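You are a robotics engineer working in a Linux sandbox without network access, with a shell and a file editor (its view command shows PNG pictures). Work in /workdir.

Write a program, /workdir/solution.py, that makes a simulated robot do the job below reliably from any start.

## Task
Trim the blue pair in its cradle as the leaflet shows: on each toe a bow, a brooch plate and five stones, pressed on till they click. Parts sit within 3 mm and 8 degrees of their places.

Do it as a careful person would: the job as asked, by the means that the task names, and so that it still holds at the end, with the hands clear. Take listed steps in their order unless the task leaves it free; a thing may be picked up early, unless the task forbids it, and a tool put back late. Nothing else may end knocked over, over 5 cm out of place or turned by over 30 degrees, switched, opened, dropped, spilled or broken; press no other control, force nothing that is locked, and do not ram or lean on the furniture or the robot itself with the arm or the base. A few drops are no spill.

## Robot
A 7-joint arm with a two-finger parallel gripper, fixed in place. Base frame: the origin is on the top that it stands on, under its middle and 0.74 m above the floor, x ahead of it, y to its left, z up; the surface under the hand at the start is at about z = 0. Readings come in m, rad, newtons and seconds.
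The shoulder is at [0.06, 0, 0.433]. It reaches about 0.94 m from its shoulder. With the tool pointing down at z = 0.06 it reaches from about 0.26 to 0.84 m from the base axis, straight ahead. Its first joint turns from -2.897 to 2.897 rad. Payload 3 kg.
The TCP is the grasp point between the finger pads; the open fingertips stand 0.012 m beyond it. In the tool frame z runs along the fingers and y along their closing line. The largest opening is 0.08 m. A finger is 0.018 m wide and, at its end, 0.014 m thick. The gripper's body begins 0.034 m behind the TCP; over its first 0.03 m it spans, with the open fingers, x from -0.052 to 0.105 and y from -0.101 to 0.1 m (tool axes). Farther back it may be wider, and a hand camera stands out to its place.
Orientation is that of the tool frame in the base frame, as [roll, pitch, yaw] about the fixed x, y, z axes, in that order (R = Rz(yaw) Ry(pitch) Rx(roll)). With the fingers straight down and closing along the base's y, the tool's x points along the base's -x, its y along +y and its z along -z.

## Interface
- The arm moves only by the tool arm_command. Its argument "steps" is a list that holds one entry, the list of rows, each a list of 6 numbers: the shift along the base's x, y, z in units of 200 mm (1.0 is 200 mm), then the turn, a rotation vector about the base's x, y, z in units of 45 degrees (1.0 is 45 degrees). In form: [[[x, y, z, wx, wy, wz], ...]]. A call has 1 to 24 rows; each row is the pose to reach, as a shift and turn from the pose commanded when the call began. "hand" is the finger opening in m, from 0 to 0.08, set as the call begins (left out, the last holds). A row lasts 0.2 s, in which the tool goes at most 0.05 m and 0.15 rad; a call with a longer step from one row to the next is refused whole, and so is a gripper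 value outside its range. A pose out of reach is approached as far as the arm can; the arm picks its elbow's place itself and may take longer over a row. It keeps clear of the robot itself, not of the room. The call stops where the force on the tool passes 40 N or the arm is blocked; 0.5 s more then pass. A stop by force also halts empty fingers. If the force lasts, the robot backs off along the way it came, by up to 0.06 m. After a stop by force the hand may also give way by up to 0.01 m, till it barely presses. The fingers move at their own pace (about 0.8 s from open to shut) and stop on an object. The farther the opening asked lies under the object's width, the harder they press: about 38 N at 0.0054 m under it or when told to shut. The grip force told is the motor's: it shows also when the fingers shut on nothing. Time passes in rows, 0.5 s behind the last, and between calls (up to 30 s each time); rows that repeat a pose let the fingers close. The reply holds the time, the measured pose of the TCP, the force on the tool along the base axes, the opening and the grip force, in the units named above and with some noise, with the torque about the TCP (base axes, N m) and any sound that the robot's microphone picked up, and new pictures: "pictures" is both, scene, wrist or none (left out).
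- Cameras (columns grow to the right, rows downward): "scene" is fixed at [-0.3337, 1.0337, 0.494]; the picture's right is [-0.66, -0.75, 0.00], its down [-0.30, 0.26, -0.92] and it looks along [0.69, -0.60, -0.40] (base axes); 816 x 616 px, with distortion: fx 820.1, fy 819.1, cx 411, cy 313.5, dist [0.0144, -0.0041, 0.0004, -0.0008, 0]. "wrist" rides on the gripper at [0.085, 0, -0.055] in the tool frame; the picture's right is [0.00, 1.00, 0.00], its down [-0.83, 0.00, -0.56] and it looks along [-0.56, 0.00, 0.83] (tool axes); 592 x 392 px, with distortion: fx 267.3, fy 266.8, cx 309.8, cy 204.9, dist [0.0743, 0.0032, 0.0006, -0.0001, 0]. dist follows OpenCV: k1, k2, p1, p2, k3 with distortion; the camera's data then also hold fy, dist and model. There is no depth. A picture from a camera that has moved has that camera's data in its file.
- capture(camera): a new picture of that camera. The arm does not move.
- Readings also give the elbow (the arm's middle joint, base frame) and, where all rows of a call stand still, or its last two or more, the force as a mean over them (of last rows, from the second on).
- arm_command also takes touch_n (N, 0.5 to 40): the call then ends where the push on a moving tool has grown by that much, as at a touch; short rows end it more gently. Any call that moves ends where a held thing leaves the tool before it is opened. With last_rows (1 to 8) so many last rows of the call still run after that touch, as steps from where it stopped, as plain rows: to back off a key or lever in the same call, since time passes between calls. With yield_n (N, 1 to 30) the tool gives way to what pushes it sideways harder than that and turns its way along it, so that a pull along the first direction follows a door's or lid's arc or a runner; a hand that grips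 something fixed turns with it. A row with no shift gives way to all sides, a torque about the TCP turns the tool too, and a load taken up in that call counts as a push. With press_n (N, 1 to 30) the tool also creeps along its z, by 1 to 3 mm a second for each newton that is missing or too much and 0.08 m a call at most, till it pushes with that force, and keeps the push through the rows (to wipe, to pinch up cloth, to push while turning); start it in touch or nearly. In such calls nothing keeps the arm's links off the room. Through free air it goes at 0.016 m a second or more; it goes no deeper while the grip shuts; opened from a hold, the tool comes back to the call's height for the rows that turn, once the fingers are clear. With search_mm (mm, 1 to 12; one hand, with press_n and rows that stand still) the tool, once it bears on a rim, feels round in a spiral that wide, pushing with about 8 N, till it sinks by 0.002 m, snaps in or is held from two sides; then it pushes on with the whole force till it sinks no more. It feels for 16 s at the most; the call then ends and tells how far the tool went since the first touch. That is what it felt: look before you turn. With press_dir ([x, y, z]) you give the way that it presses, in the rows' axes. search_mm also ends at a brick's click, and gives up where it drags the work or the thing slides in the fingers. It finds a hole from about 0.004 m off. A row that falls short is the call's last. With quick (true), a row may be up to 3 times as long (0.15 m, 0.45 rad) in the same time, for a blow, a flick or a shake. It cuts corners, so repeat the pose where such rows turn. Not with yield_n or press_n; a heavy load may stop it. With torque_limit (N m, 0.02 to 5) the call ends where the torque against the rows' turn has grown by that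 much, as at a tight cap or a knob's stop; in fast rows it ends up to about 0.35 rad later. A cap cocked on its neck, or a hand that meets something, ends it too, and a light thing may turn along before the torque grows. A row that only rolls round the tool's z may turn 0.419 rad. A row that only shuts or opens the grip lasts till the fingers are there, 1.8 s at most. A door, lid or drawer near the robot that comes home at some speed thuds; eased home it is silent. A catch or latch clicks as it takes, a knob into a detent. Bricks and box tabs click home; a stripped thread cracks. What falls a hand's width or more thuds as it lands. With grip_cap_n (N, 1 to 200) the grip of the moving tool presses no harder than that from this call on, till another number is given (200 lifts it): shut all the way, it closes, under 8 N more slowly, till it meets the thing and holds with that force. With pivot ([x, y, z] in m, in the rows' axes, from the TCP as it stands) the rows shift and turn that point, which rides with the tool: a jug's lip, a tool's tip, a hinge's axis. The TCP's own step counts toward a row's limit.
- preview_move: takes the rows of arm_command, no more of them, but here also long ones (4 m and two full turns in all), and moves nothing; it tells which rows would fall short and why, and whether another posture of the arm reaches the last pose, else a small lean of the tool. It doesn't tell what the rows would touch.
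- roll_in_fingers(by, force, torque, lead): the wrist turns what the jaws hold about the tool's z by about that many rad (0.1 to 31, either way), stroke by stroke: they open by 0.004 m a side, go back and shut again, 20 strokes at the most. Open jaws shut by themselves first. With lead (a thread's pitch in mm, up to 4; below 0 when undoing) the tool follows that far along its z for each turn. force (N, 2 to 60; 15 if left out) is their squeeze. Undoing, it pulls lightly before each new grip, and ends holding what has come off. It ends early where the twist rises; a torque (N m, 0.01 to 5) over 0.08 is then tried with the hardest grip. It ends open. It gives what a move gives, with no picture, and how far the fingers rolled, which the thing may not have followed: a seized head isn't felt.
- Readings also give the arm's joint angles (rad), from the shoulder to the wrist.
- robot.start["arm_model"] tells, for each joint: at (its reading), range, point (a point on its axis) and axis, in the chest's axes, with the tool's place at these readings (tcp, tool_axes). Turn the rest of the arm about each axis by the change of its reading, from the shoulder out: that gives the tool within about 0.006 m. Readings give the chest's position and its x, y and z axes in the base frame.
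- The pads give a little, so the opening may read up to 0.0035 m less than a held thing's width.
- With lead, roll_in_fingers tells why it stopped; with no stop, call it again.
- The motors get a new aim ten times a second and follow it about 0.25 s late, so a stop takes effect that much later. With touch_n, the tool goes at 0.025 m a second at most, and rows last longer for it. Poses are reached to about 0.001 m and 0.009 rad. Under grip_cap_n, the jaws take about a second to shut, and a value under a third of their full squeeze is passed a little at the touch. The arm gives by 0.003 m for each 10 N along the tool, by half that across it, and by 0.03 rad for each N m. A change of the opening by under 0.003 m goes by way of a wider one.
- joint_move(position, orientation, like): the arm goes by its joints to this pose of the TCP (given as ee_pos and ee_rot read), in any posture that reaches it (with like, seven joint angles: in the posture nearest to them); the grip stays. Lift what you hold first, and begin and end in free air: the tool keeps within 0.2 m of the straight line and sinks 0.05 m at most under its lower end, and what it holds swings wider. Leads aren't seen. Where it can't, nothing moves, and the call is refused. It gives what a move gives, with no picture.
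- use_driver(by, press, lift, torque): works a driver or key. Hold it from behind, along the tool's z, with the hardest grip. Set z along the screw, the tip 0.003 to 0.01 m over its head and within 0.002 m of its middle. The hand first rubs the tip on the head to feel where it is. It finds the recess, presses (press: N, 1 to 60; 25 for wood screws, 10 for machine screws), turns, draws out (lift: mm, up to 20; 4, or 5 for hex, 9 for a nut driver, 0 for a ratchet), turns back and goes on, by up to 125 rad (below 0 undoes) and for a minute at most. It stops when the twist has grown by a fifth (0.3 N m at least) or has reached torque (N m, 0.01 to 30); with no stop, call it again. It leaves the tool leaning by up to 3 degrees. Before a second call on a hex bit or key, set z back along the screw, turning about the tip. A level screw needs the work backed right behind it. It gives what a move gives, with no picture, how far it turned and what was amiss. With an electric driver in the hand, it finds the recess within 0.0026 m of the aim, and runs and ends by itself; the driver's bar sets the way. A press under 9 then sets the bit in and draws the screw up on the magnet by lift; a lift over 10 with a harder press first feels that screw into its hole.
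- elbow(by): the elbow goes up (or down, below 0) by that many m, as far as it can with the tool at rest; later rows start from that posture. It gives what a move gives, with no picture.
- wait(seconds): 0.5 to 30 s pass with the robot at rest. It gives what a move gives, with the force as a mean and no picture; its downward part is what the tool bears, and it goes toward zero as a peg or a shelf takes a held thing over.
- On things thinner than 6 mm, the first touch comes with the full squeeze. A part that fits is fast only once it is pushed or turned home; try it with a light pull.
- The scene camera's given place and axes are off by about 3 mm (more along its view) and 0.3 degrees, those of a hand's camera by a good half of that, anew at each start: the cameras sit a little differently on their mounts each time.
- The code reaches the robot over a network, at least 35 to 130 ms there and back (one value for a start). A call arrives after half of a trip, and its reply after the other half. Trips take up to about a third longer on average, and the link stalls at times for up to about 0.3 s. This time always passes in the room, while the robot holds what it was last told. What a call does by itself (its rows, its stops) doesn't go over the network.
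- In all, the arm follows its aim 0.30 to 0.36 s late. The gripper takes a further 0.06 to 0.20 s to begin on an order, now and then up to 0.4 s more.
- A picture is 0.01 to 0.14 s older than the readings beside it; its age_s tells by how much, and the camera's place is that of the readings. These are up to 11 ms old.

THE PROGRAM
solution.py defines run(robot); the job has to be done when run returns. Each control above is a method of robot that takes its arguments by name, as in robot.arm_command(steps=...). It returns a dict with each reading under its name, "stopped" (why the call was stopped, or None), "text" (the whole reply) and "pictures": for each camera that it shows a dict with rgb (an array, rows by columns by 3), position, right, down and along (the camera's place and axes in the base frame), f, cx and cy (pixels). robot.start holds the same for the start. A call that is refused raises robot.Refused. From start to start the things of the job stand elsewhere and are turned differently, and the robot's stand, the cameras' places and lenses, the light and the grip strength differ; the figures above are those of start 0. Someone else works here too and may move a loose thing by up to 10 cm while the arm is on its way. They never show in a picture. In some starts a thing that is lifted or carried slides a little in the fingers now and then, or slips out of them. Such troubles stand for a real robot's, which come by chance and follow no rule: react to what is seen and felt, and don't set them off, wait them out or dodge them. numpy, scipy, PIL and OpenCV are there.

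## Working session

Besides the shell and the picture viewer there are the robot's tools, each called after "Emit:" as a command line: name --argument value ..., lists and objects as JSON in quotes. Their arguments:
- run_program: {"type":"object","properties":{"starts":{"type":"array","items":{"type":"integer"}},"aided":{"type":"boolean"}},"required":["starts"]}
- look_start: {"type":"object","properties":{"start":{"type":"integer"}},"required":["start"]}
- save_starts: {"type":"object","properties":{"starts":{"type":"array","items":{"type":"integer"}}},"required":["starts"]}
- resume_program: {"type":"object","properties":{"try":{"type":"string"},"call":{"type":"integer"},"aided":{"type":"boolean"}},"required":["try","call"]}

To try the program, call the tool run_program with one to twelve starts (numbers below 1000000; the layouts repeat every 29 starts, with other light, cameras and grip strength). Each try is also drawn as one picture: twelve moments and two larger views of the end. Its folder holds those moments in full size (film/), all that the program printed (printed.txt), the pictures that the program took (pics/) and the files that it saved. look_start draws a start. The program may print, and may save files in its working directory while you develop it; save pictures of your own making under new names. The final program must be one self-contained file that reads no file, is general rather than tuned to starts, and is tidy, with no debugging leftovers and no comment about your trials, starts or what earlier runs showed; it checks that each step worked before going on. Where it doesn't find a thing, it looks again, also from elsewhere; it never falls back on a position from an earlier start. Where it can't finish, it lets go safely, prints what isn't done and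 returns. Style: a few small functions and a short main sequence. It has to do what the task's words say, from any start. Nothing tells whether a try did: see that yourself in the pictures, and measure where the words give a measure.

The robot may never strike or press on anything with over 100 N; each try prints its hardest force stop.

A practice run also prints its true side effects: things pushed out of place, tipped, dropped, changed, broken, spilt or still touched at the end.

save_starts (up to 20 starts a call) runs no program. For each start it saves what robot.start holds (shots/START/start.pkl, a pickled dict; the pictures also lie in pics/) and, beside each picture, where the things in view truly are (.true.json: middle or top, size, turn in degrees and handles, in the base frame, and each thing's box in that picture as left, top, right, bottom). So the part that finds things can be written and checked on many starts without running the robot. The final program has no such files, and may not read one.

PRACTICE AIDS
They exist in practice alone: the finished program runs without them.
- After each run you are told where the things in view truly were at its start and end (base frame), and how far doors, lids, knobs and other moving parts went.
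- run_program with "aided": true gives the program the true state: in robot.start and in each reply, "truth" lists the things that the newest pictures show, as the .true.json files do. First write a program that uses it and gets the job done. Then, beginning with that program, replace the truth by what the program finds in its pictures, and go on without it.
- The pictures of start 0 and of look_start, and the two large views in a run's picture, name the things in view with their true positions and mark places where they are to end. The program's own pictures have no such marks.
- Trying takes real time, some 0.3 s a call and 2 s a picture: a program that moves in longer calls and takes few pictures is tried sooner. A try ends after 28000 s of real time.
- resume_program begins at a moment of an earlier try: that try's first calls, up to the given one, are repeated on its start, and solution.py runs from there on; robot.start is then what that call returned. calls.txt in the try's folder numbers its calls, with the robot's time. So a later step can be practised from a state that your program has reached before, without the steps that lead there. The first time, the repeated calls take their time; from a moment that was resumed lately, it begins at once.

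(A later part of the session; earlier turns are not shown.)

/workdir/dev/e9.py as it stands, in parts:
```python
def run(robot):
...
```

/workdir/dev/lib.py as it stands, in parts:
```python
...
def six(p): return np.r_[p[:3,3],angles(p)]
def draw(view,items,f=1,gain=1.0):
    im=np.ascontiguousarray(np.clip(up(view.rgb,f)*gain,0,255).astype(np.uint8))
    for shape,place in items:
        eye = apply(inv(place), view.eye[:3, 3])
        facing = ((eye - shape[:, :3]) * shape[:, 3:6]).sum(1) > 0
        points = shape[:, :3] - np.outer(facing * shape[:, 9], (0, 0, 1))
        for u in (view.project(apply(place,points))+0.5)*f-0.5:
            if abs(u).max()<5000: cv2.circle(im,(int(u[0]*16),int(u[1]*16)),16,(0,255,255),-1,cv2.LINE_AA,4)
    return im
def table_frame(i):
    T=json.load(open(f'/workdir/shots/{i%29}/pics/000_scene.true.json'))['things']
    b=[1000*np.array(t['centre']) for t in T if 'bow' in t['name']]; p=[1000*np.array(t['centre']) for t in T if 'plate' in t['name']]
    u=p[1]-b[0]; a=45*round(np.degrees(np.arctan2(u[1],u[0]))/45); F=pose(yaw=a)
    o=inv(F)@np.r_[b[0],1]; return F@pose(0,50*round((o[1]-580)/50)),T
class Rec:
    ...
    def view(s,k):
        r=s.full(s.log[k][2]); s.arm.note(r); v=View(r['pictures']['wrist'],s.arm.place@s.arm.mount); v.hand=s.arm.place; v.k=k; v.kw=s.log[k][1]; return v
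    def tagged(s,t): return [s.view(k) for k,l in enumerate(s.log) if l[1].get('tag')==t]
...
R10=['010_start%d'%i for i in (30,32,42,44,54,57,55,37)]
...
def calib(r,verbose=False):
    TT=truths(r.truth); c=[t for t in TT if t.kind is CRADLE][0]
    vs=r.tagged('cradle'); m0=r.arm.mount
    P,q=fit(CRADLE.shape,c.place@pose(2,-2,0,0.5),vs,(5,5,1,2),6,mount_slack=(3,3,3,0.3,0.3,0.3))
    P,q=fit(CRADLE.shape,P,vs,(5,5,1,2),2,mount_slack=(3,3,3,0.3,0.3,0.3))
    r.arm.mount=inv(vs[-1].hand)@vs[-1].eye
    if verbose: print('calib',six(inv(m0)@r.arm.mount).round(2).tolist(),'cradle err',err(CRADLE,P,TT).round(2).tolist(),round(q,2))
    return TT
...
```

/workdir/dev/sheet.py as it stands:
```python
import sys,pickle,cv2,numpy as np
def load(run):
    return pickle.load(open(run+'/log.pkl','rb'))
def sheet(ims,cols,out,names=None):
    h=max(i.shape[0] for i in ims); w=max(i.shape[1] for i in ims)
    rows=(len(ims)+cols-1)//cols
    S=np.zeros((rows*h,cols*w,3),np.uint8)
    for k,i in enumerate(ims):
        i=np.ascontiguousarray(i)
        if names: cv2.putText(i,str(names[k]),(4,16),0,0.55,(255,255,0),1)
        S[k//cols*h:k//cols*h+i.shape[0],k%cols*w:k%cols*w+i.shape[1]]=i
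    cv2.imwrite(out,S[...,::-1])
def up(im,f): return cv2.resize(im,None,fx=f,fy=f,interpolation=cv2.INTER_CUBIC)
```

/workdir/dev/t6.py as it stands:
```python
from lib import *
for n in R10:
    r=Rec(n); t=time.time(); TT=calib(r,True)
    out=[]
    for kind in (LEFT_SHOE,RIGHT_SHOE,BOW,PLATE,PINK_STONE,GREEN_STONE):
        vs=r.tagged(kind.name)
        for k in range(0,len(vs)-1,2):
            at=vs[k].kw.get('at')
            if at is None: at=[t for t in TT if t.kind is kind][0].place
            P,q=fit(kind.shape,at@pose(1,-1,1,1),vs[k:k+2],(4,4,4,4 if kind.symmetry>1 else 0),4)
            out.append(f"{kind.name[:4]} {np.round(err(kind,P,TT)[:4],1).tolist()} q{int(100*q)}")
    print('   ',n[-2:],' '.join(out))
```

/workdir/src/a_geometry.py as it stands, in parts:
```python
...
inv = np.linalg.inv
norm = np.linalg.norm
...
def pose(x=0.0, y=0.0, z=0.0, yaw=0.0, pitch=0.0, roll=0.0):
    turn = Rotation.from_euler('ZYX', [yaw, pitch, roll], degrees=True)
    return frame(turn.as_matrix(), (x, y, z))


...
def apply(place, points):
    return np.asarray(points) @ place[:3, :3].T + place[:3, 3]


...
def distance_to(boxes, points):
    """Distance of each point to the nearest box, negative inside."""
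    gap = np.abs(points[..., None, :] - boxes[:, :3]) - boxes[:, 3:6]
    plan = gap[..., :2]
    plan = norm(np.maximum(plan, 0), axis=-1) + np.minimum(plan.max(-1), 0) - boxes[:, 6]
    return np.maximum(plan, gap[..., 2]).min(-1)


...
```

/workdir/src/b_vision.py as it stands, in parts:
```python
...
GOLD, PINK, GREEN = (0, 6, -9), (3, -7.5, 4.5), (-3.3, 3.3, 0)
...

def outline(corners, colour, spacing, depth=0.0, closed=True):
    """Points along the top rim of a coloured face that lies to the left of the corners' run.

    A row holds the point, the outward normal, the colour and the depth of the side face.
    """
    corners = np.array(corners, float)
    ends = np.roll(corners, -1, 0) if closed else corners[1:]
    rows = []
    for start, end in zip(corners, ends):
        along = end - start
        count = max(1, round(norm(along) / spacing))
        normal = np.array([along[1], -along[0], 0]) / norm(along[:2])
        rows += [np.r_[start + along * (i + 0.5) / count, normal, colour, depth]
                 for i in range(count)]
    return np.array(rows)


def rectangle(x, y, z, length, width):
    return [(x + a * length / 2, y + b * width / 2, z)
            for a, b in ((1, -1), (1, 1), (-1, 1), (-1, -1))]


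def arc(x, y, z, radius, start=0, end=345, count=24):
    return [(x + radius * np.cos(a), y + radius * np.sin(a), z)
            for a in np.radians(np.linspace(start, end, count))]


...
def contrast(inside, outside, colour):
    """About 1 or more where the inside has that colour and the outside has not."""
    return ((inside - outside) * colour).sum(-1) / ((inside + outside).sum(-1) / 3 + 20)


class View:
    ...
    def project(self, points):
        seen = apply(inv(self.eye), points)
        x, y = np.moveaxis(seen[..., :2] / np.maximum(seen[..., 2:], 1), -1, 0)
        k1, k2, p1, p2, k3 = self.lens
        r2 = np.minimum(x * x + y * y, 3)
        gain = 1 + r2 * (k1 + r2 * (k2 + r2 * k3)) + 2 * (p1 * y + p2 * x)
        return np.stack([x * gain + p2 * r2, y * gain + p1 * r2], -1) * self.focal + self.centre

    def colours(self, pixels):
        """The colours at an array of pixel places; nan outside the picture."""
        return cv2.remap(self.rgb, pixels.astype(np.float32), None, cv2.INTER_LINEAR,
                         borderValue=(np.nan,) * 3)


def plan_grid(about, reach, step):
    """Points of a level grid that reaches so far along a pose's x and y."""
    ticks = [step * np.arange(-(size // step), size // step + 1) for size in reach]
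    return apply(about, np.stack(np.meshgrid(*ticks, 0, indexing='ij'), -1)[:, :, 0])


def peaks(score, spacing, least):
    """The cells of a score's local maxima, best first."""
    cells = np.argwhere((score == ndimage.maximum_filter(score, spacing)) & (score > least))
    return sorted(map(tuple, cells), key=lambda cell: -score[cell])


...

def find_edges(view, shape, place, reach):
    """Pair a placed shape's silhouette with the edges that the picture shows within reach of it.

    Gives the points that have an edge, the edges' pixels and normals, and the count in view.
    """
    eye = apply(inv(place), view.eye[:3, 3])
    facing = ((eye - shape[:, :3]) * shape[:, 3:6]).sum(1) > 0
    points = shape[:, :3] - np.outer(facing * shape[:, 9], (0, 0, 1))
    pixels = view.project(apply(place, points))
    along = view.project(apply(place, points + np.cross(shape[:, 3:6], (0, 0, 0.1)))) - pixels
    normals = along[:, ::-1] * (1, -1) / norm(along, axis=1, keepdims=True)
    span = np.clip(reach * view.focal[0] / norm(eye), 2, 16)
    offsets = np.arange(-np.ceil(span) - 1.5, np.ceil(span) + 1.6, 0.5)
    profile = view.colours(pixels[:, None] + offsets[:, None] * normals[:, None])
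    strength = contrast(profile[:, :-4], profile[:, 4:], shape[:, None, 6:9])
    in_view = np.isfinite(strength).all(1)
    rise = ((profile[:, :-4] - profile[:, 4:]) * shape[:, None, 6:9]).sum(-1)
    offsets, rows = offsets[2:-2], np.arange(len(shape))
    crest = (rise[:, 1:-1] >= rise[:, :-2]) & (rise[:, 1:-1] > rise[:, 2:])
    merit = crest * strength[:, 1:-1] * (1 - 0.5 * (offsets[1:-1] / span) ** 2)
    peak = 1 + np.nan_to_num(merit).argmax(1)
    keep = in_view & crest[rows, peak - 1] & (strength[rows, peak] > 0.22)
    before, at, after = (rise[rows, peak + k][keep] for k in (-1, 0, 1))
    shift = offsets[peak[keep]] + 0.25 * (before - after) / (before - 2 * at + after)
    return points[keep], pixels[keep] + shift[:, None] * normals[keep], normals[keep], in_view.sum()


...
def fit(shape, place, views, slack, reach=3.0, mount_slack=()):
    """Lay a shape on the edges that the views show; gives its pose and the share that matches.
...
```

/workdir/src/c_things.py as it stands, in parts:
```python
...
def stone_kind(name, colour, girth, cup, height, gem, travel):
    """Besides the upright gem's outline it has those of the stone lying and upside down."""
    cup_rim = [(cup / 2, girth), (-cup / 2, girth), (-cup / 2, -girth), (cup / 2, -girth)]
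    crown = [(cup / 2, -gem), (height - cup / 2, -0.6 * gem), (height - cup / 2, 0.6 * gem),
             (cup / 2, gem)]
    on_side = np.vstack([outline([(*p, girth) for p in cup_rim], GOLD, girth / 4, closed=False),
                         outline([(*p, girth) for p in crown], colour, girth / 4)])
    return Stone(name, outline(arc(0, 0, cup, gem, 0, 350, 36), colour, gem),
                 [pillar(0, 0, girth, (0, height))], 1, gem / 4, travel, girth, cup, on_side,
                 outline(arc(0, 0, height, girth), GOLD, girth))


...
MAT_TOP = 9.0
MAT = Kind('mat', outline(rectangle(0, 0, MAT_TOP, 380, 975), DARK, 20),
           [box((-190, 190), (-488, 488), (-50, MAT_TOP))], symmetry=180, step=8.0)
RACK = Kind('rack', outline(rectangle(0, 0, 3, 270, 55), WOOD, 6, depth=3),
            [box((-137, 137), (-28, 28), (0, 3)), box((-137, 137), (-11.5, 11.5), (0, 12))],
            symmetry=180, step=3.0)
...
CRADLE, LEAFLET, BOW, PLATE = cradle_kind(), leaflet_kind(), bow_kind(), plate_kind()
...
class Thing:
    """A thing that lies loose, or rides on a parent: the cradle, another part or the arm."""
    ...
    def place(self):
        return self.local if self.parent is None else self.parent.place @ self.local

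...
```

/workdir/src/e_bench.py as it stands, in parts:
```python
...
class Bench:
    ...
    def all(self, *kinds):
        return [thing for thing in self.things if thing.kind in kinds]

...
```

View /workdir/v/a.png

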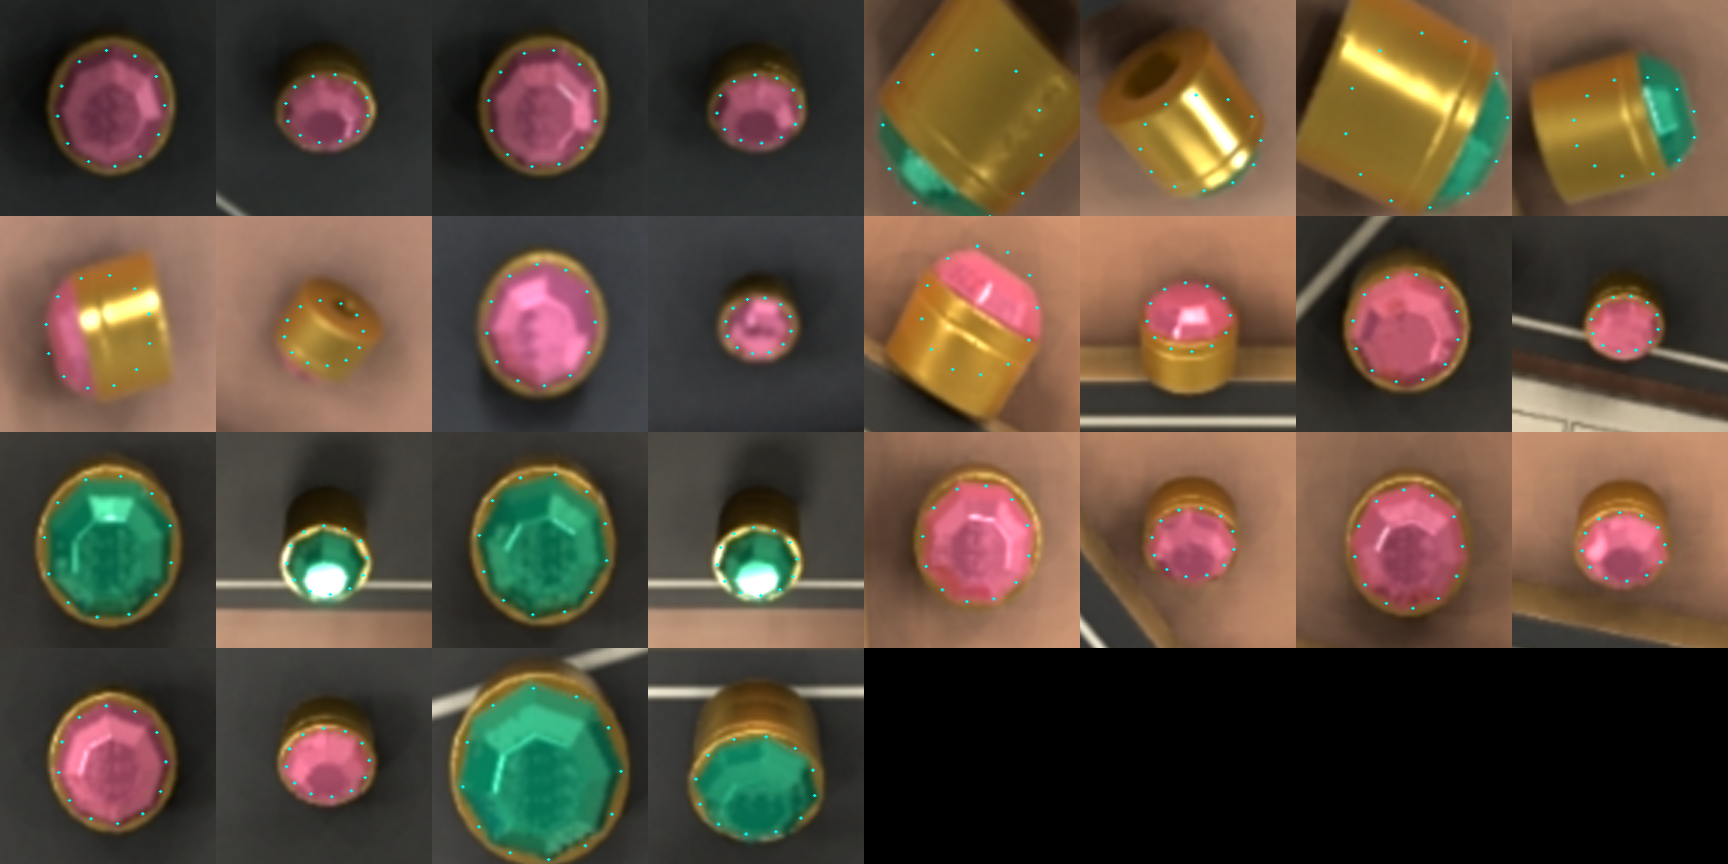

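```bash
cd /workdir && cat > dev/t8.py <<'E'
from lib import *
def spots(view, about, reach, colour, least):
    step=2.0
    grid = plan_grid(about, reach, step)
    rgb = cv2.GaussianBlur(view.colours(view.project(grid)), (0,0), 1.0)
    ring = np.round(np.array(arc(0,0,0,14/step,0,330,12))[:,:2]).astype(int)
    sc = np.sort([contrast(rgb, np.roll(rgb, s, (0,1)), colour) for s in ring],0)
    score=np.nan_to_num(sc[2])
    return [(score[c], grid[c]) for c in peaks(score, 9, least)]
for n in R10:
    r=Rec(n); F,_=table_frame(int(n.split('start')[1])); TT=calib(r)
    S=[t for t in TT if isinstance(t.kind,Stone)]
    other=[t for t in TT if not isinstance(t.kind,Stone)]+[Thing(LEAFLET,F@pose(545,440)),Thing(RACK,F@pose(340,580,9))]
    v=r.tagged('over')[0]; t0=time.time(); line=f'{n[-2:]} n={len(S)}'
    for nm,col in (('P',PINK),('G',GREEN),('Au',GOLD)):
        m=spots(v,F@pose(300,230,18),(330,600),col,0.1)
        tr=[];fa=[]
        for s,p in m:
            d=min(norm(t.place[:2,3]-p[:2]) for t in S)
            if d<14: tr.append(int(100*s))
            elif all(distance_to(t.kind.solid,apply(inv(t.place),[[p[0],p[1],t.place[2,3]+1]]))[0]>0 for t in other): fa.append((int(100*s),*apply(inv(F),p)[:2].astype(int).tolist()))
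        line+=f'\n   {nm} {tr} F {fa[:4]}'
    print(line,round(time.time()-t0,1))
A=[]
for i in range(29):
    F,T=table_frame(i); A+=[apply(inv(F),1000*np.array(t['centre'])) for t in T if 'stone' in t['name']]
A=np.array(A); print(A.min(0),A.max(0))
E
python3 dev/t8.py
cat > dev/t9.py <<'E'
from lib import *
for n in R10:
    r=Rec(n); F,_=table_frame(int(n.split('start')[1])); TT=calib(r); vs=r.tagged('station')+r.tagged('cradle')+r.tagged('over')
    c=rectangle(0,0,9,380,975); out=[]
    for k in range(4):
        sh=outline([c[k],c[(k+1)%4]],(-2,-1,0),10,closed=False); n_=sh[0,3:5]
        P,q=fit(sh,F@pose(345,230),vs,(10*abs(n_[0]),10*abs(n_[1])),10)
        e=six(inv(F)@P)[:2]+np.array([190,487.5])*n_; out.append((round(float(e@abs(n_)),1),round(float(q),2)))
    P,q=fit(RACK.shape,F@pose(340,580,9),vs,(5,5,0,1),5)
    L,ql=fit(LEAFLET.shape,F@pose(545,440),vs,(5,5,0,1),5)
    print(n[-2:],out,six(inv(F)@P)[:4],round(q,2),six(inv(F)@L)[:4],round(ql,2))
E
python3 dev/t9.py
```

```text
30 n=9
   P [140, 137, 135, 135, 133, 129, 127, 118] F [(110, 414, -202), (104, 232, -294), (66, 234, -266), (65, 428, -6)]
   G [33] F [(170, 160, 620), (81, 274, -234), (34, 630, 812), (29, 582, 812)]
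   Au [152, 107, 95, 94, 53, 50, 42, 39, 27, 13, 10, 10, 10] F [(123, 164, 608), (91, 126, -150), (83, 126, -132), (81, 2, 52)] 1.5
32 n=9
   P [147, 146, 142, 137, 134, 125, 119, 100] F [(80, 528, -24), (69, 308, -232), (56, 308, -204), (34, 446, -186)]
   G [170] F [(162, 228, 212), (32, 526, -22), (29, 526, 152), (28, 524, 174)]
   Au [146, 142, 125, 116, 94, 70, 68, 67, 66, 14] F [(99, 4, 122), (80, 126, 72), (76, 490, -334), (74, 622, -218)] 1.4
42 n=9
   P [142, 141, 132, 131, 121, 115, 99, 29] F [(114, 338, -210), (61, 536, -238), (41, 486, -66), (36, 524, -210)]
   G [133] F [(135, 208, 294), (67, 478, -200), (29, 534, -236), (25, 520, -254)]
   Au [87, 84, 78, 53, 38, 34, 33, 31, 26, 21, 19, 14, 11] F [(106, 126, -160), (94, 126, -142), (83, 126, -104), (79, 126, -88)] 1.1
44 n=9
   P [142, 133, 132, 131, 131, 129, 86, 75] F [(105, 328, -155), (66, 532, -191), (42, 478, -67), (41, 462, -59)]
   G [163] F [(65, 472, -153), (52, 138, 638), (44, 532, -189), (30, 326, -155)]
   Au [117, 73, 65, 62, 56, 46, 42, 32, 22, 17] F [(125, 146, 642), (104, 178, -11), (68, 472, -156), (57, 532, 438)] 1.3
54 n=9
   P [135, 134, 131, 130, 129, 128, 124, 13] F [(91, 274, -202), (82, 466, -240), (40, 410, -242), (36, 514, -106)]
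   G [146, 17] F [(170, 500, 488), (74, 414, -200), (23, 274, -204), (19, 166, -292)]
   Au [112, 76, 75, 60, 57, 54, 51, 50, 33, 15, 13] F [(94, 492, 478), (80, 416, -202), (77, 0, 54), (72, 630, -118)] 1.2
57 n=9
   P [132, 129, 126, 126, 120, 113, 93, 79] F [(102, 406, -197), (84, 472, -9), (67, 616, -225), (39, 444, -27)]
   G [157] F [(169, 332, 456), (103, 494, -341), (95, 326, -323), (68, 550, -181)]
   Au [65, 53, 52, 42, 33, 29, 22, 21, 21, 19, 19, 17, 16] F [(85, 552, -185), (59, 172, -285), (49, 182, -277), (48, 284, -317)] 1.2
55 n=9
   P [147, 134, 131, 131, 131, 125, 115, 77] F [(110, 340, -198), (92, 484, -43), (83, 562, 228), (82, 312, -97)]
   G [155] F [(166, 403, 524), (67, 486, -222), (47, 542, -270), (38, 620, 812)]
   Au [105, 58, 47, 45, 40, 39, 29, 28, 15] F [(115, 556, 212), (101, 310, -117), (92, 400, 512), (88, 170, -121)] 1.1
37 n=9
   P [133, 131, 129, 126, 125, 122, 118, 83] F [(106, 322, -78), (93, 502, -188), (80, 334, -240), (63, 334, -210)]
   G [167] F [(134, 140, 514), (83, 368, -188), (35, 630, 814), (29, 564, 814)]
   Au [145, 100, 56, 45, 44, 42, 27, 26, 23, 20, 19, 18, 16, 15, 10] F [(103, 126, -156), (100, 146, 502), (94, 126, -126), (89, 372, -190)] 1.0
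[-5. 67.  6.] [519.7 680.   18. ]
30 [(535.6, 0.42), (709.3, 0.87), (155.1, 0.7), (-261.9, 0.4)] [340.1 579.8   9.    0.6] 0.38 [548.  437.4   0.   -0.3] 0.42
32 [(534.9, 0.68), (710.2, 0.58), (155.0, 0.64), (-261.5, 0.59)] [339.8 578.4   9.    0.2] 0.51 [547.6 438.2   0.    0.1] 0.29
42 [(534.5, 0.45), (709.9, 0.87), (154.9, 0.62), (-261.6, 0.46)] [339.1 577.9   9.    0.4] 0.41 [545.4 439.    0.    0.2] 0.45
44 [(535.3, 0.53), (709.8, 0.91), (155.1, 0.85), (-262.1, 0.48)] [340.1 578.2   9.   -0. ] 0.39 [547.  438.4   0.    0. ] 0.33
54 [(535.1, 0.49), (710.6, 0.92), (154.6, 0.74), (-262.2, 0.49)] [340.  578.8   9.   -0.3] 0.43 [546.6 438.5   0.    0. ] 0.47
57 [(535.0, 0.71), (709.8, 0.89), (154.8, 0.87), (-261.7, 0.57)] [339.6 577.8   9.   -0. ] 0.41 [544.3 434.5   0.    0.7] 0.32
55 [(535.2, 0.68), (708.7, 0.87), (155.5, 0.83), (-262.1, 0.42)] [340.6 577.4   9.   -0.5] 0.38 [544.2 435.8   0.   -0.2] 0.27
37 [(535.2, 0.23), (710.0, 0.84), (154.9, 0.61), (-261.6, 0.45)] [340.1 579.1   9.    0.9] 0.44 [547.  438.8   0.   -0.3] 0.38
```

```bash
cd /workdir && cat dev/e5.py dev/base.py | head -70; python3 - <<'E'
import sys; sys.path.insert(0,'dev')
from lib import *
L=load('runs/006_start22'); print(len(L), type(L[0]), [type(x) for x in L[0]] if isinstance(L[0],(tuple,list)) else L[0].keys())
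E
```

```text
import sys
def run(robot):
    a = Arm(robot); sys.stdout = open('out.txt', 'w')
    def truth():
        print('   ', [(t['name'], t['centre'], t['yaw'], t['tilt']) for t in a.r.get('truth', []) if np.hypot(t['centre'][0] - 0.33, t['centre'][1] - 0.276) < 0.05 and 'cradle' not in t['name']])
    a.show('begin')
    for f in (15, 28):
        a.cmd([[0] * 6] * 8, press_n=f, name='p'); a.show('press'); truth()
    a.go(a.cp + [0, 0, 0.006], step=0.002, hold=2, tag='pull', name='pull'); truth()
    a.go(a.cp + [0, 0, -0.006], step=0.002, tag='back', touch_n=3)
    a.go(a.cp, hand=0.03, hold=1)
    a.go(a.cp + [0, 0, 0.04], hold=2)
    p = a.cp.copy(); R = a.cR
    for d in [[0.0003, 0, 0]] * 10 + [[-0.0003, 0, 0]] * 10 + [[0, 0.0003, 0]] * 8 + [[0, -0.0003, 0]] * 8:
        p = p + d; a.go(p, R)
        print((p * 1000).round(1), (a.p * 1000).round(1), ((a.p - p) * 1000).round(1), a.r['joint angles'])
    a.save(); sys.stdout.flush()
import os, pickle, time, numpy as np, cv2
from scipy.spatial.transform import Rotation as Rot
np.set_printoptions(precision=4, suppress=True, linewidth=200)
DOWN = np.diag([-1.0, 1.0, -1.0])
def rz(a): return Rot.from_euler('z', a).as_matrix()
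def tool(yaw, lean=0.0):
    return rz(yaw) @ Rot.from_euler('y', lean).as_matrix() @ DOWN
SKIP = ('t','ee_pos','ee_rot','wrist_force','wrist_torque','grip_width','grip_force','joint angles','elbow','chest position','chest axes',"joints allow a turn about the tool's z of")
class Arm:
    def __init__(s, robot):
        s.robot = robot; s.r = robot.start; s.log = []; s.cp = s.p; s.cR = s.R
    @property
    def p(s): return np.array(s.r['ee_pos'])
    @property
    def R(s): return Rot.from_euler('xyz', s.r['ee_rot']).as_matrix()
    def cmd(s, rows, name=None, **kw):
        if name: kw.setdefault('pictures', 'wrist')
        s.r = s.robot.arm_command(steps=[[list(map(float, r)) for r in rows]], **kw)
        s.cp = s.cp + np.array(rows[-1][:3]) * 0.2; s.cR = Rot.from_rotvec(np.array(rows[-1][3:]) * np.pi / 4).as_matrix() @ s.cR
        if s.r['stopped'] or 'press_n' in kw or 'out of reach' in s.r['text']: s.cp = s.p; s.cR = s.R
        if name: s.log.append((name, s.r))
        return s.r
    def go(s, p, R=None, step=0.045, hold=0, tag=None, **kw):
        R = s.cR if R is None else R
        for _ in range(4):
            d = np.array(p) - s.cp; w = Rot.from_matrix(R @ s.cR.T).as_rotvec()
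            n = max(1, int(np.ceil(max(np.linalg.norm(d) / step, np.linalg.norm(w) / 0.14))))
            m = min(n, 24 - hold)
            rows = [np.r_[d / 0.2, w / (np.pi / 4)] * (i + 1) / n for i in range(m)]
            rows += [rows[-1]] * hold
            s.cmd(rows, **kw)
            if m == n or s.r['stopped']: break
        if tag or s.r['stopped']: s.show(tag, p, R)
        return s.r
    def show(s, tag='', p=None, R=None):
        r = s.r
        e = '' if p is None else 'err ' + str(((s.p - p) * 1000).round(1)) + str((Rot.from_matrix(s.R @ R.T).as_rotvec() * 1000).round(0))
        print(tag, 't', r['t'], r['ee_pos'], e, 'F', r['wrist_force'], 'g', r['grip_width'], r['grip_force'], (r['stopped'] or '')[:60], [l for l in r['text'].split('\n') if l.split(':')[0] not in SKIP and not l.startswith('stopped')])
    def save(s): pickle.dump(s.log, open('log.pkl', 'wb'))
12 <class 'tuple'> [<class 'str'>, <class 'dict'>]
```

```bash
cd /workdir && python3 - <<'E'
s=open('src/b_vision.py').read()
s=s.replace('''def outline(corners, colour, spacing, depth=0.0, closed=True):
    """Points along the top rim of a coloured face that lies to the left of the corners' run.

    A row holds the point, the outward normal, the colour and the depth of the side face.
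    """''','''def outline(corners, colour, spacing, side=(0, 0), closed=True):
    """Points along the rim of a coloured face that lies to the left of the corners' run.

    A row holds the point, the outward normal, the colour, and how far outward and upward
    the side face runs that shares this colour.
    """''')
s=s.replace("normal, colour, depth]","normal, colour, side]")
s=s.replace('''def find_edges(view, shape, place, reach):''','''def silhouette(shape, eye):
    """The rim's points, or those across the side face where these stand farther out."""
    sight = eye - shape[:, :3]
    ahead = (sight * shape[:, 3:6]).sum(1)
    farther = shape[:, 9] * sight[:, 2] > shape[:, 10] * ahead
    side = shape[:, 9:10] * shape[:, 3:6] + shape[:, 10:] * (0, 0, 1)
    return shape[:, :3] + farther[:, None] * side


def find_edges(view, shape, place, reach):''')
s=s.replace('''    eye = apply(inv(place), view.eye[:3, 3])
    facing = ((eye - shape[:, :3]) * shape[:, 3:6]).sum(1) > 0
    points = shape[:, :3] - np.outer(facing * shape[:, 9], (0, 0, 1))
''','''    eye = apply(inv(place), view.eye[:3, 3])
    points = silhouette(shape, eye)
''')
open('src/b_vision.py','w').write(s)
s=open('src/c_things.py').read()
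import re
s=re.sub(r'depth=(\d+)',r'side=(0, -\1)',s)
s=s.replace("outline(arc(0, 0, cup, gem, 0, 350, 36), colour, gem),","outline(arc(0, 0, cup, gem, 0, 350, 36), colour, gem, side=(-0.15 * gem, 0.38 * gem)),")
s=s.replace("gem=8,","gem=7.7,").replace("380, 975","380, 972").replace("(-488, 488)","(-486, 486)")
open('src/c_things.py','w').write(s)
s=open('dev/lib.py').read()
s=s.replace('''        facing = ((eye - shape[:, :3]) * shape[:, 3:6]).sum(1) > 0
        points = shape[:, :3] - np.outer(facing * shape[:, 9], (0, 0, 1))
''','''        points = silhouette(shape, eye)
''').replace("F@pose(345,230)","F@pose(345,224)")
open('dev/lib.py','w').write(s)
E
python3 dev/t6.py | grep -v calib | cut -c1-260
cat > dev/t10.py <<'E'
from lib import *
L=load('runs/006_start22'); print([n for n,_ in L])
ims=[r['pictures']['wrist']['rgb'][120:,150:450] for n,r in L]
sheet(ims,6,'v/a.png',[n for n,_ in L])
E
python3 dev/t10.py
```

```text
    30 left [-0.1, -0.0, 0.3, -0.6] q64 righ [-0.3, 0.3, 4.7, 0.9] q46 bow [-0.4, -0.1, 1.8, -0.2] q98 broo [-0.1, -0.2, 1.1, -0.5] q73 pink [0.2, -0.2, 1.1, 0.0] q100 pink [0.1, -0.2, 0.9, 0.0] q100 cent [-1.5, -0.7, 0.6, 0.0] q22 cent [-1.7, -1.0, 1.0, 0.0] 
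    32 left [0.1, -0.5, 0.3, -0.2] q65 righ [0.2, -0.1, -0.0, 0.1] q69 bow [0.2, -0.1, 1.7, 0.0] q86 broo [-0.3, 0.6, 0.7, 0.0] q75 pink [0.1, 0.6, 0.7, 0.0] q100 pink [0.5, 0.0, 1.0, 0.0] q100 cent [0.2, 0.6, 0.4, 0.0] q95 cent [0.2, 0.4, 0.7, 0.0] q90
    42 left [-0.8, -0.4, -0.1, 0.2] q76 righ [0.1, 0.0, -0.4, 0.0] q77 pink [1.1, -0.2, 4.4, 0.0] q20 pink [0.0, 0.2, 0.2, 0.0] q100
    44 left [-0.2, 0.2, 0.4, -0.0] q73 righ [-0.4, 0.8, 0.5, -0.0] q76 bow [-0.5, 0.2, 1.8, -0.1] q89 broo [-0.5, 0.2, 1.3, -0.1] q81 pink [-0.2, 0.3, 1.1, 0.0] q100 pink [0.7, -0.1, 0.9, 0.0] q100 pink [0.5, -0.4, 1.0, 0.0] q100 cent [0.1, -0.5, 0.4, 0.0] q91
    54 left [-1.0, 0.6, 0.5, -0.6] q80 righ [-1.2, -0.5, 0.9, 0.2] q82 bow [-0.5, -0.5, 1.9, -0.3] q90 broo [-0.1, -0.5, 1.2, 0.1] q73 pink [-0.1, -0.2, -1.6, 0.0] q38 pink [-0.2, 0.2, 0.9, 0.0] q100 cent [-0.3, -0.0, 1.4, 0.0] q97 cent [-0.3, 0.0, 0.9, 0.0] q
    57 left [-0.3, -1.2, 0.1, 0.5] q75 righ [-0.7, 0.0, 0.1, -0.3] q74 bow [0.6, -0.3, 1.6, 0.1] q97 broo [0.1, -0.3, 0.5, 0.1] q78 pink [-0.0, -0.6, 1.4, 0.0] q100 pink [-0.7, -0.1, 0.6, 0.0] q100 cent [-0.3, 0.1, 0.5, 0.0] q84 cent [-0.5, -0.0, 0.1, 0.0] q94
    55 left [-0.7, 1.0, 0.2, -0.6] q77 righ [-0.7, 1.0, -0.1, -0.7] q69 bow [-0.6, -1.2, 2.1, -0.2] q88 broo [0.4, 0.1, 0.3, -0.2] q81 pink [0.3, 0.1, 1.4, 0.0] q98 pink [-0.2, -0.6, 0.0, 0.0] q100 pink [-0.4, -0.3, 0.8, 0.0] q100 cent [0.0, 0.2, -0.0, 0.0] q8
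    37 left [0.1, -0.0, -0.0, -0.7] q74 righ [-0.9, 0.1, -0.2, -0.3] q77 bow [-0.6, -0.0, 1.4, -0.1] q92 broo [-0.0, -0.2, 0.4, -0.3] q76 pink [-0.3, 0.4, 0.7, 0.0] q100 pink [0.0, -0.1, -0.1, 0.0] q100 pink [-0.2, 0.0, 0.2, 0.0] q100 cent [-0.4, -0.3, 0.2, 0.
['bow shut', 'bow hover', 'bow searched', 'bow done', 'plate shut', 'plate hover', 'plate searched', 'plate done', 'pink shut', 'pink hover', 'pink searched', 'pink done']
```

View /workdir/v/a.png

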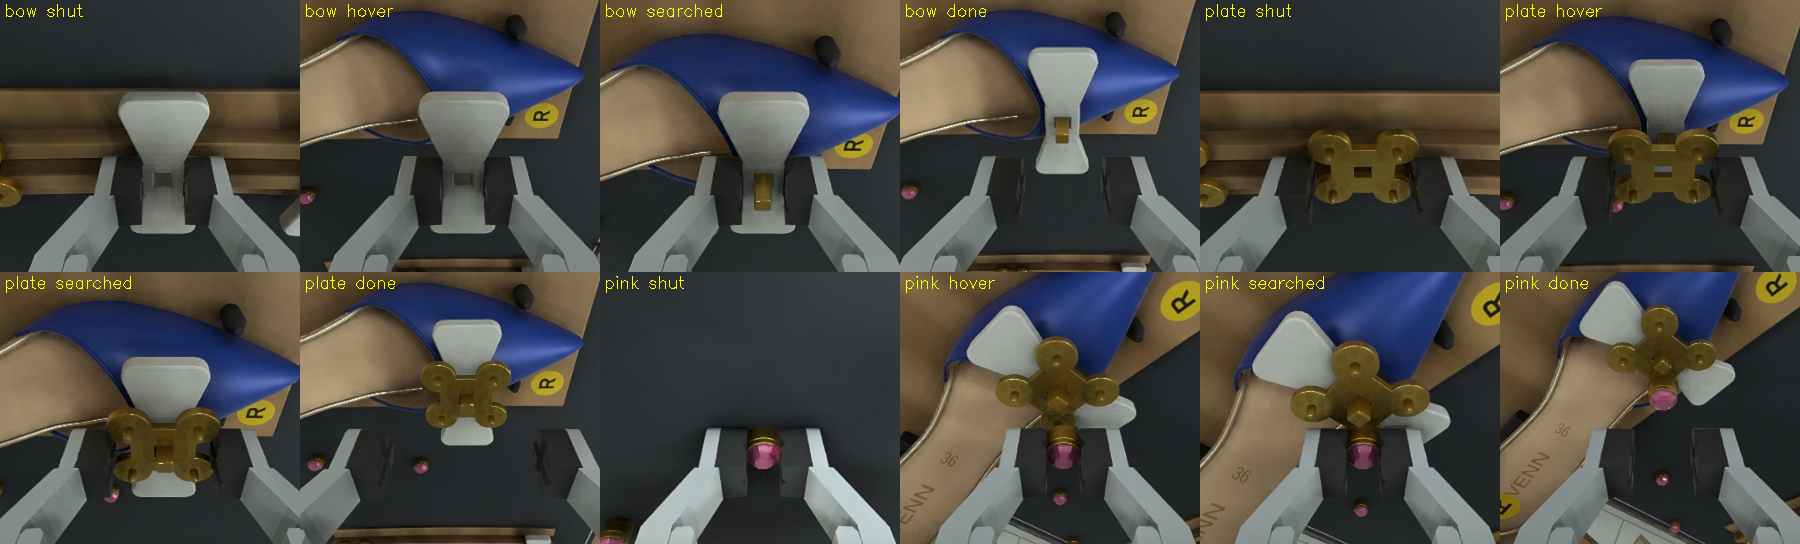

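```bash
cd /workdir && cat dev/e4.py | head -40; cat runs/006_start22/out.txt | cut -c1-330 | head -40
```

```text
def run(robot):
    a = Arm(robot)
    H = 0.16
    def over(p, R, z, **kw):
        if np.linalg.norm(a.cp[:2] - p[:2]) > 0.03:
            a.go([a.cp[0], a.cp[1], H]); a.go([p[0], p[1], H], R, hand=kw.pop('hand', None) or a.r['grip_width'] if a.r['grip_force'] < 5 else 0.0)
        a.go([p[0], p[1], z], R, **kw)
    def truth(n):
        print('   ', [(t['name'], t['centre'], t['yaw'], t['tilt']) for t in a.r.get('truth', []) if np.hypot(t['centre'][0] - 0.33, t['centre'][1] - 0.276) < 0.05 and 'cradle' not in t['name']])
    post = np.array([0.315, 0.276])
    def cycle(nm, src, R, zt, hand, dst, R2, z2, off):
        over(src, R, zt + 0.02, hand=hand, tag=nm + ' pre')
        a.go([*src, zt - 0.004], R, touch_n=2, step=0.005, tag='touch')
        a.go(a.cp + [0, 0, 0.001], R, hand=0.0, hold=3, tag='shut', name=nm + ' shut')
        over(dst + off, R2, z2 + 0.006, tag='hover', name=nm + ' hover'); truth(nm)
        a.go([*(dst + off), z2 - 0.012], R2, touch_n=2, step=0.003, tag='touch')
        a.cmd([[0] * 6] * 3, press_n=15, search_mm=4, name=nm + ' searched'); a.show('search'); truth(nm)
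        a.go(a.cp, R2, hand=hand, hold=2, tag='open')
        a.go(a.cp + [0, 0, 0.03], R2, name=nm + ' done', pictures='both'); truth(nm)
    R = tool(np.pi / 2)
    cycle('bow', np.array([0.298, 0.58]), R, 0.033, 0.03, post, R, 0.0865 + 0.013, [0.001, 0.001])
    cycle('plate', np.array([0.373, 0.58]), R, 0.033, 0.055, post, R, 0.0865 + 0.013, [-0.001, 0.001])
    R = tool(np.pi / 4)
    cycle('pink', np.array([0.359, 0.426]), R, 0.021, 0.022, post + [0.012, 0.012], R, 0.085 + 0.013, [0.0, 0.0])
    a.save()cat: runs/006_start22/out.txt: No such file or directory
```

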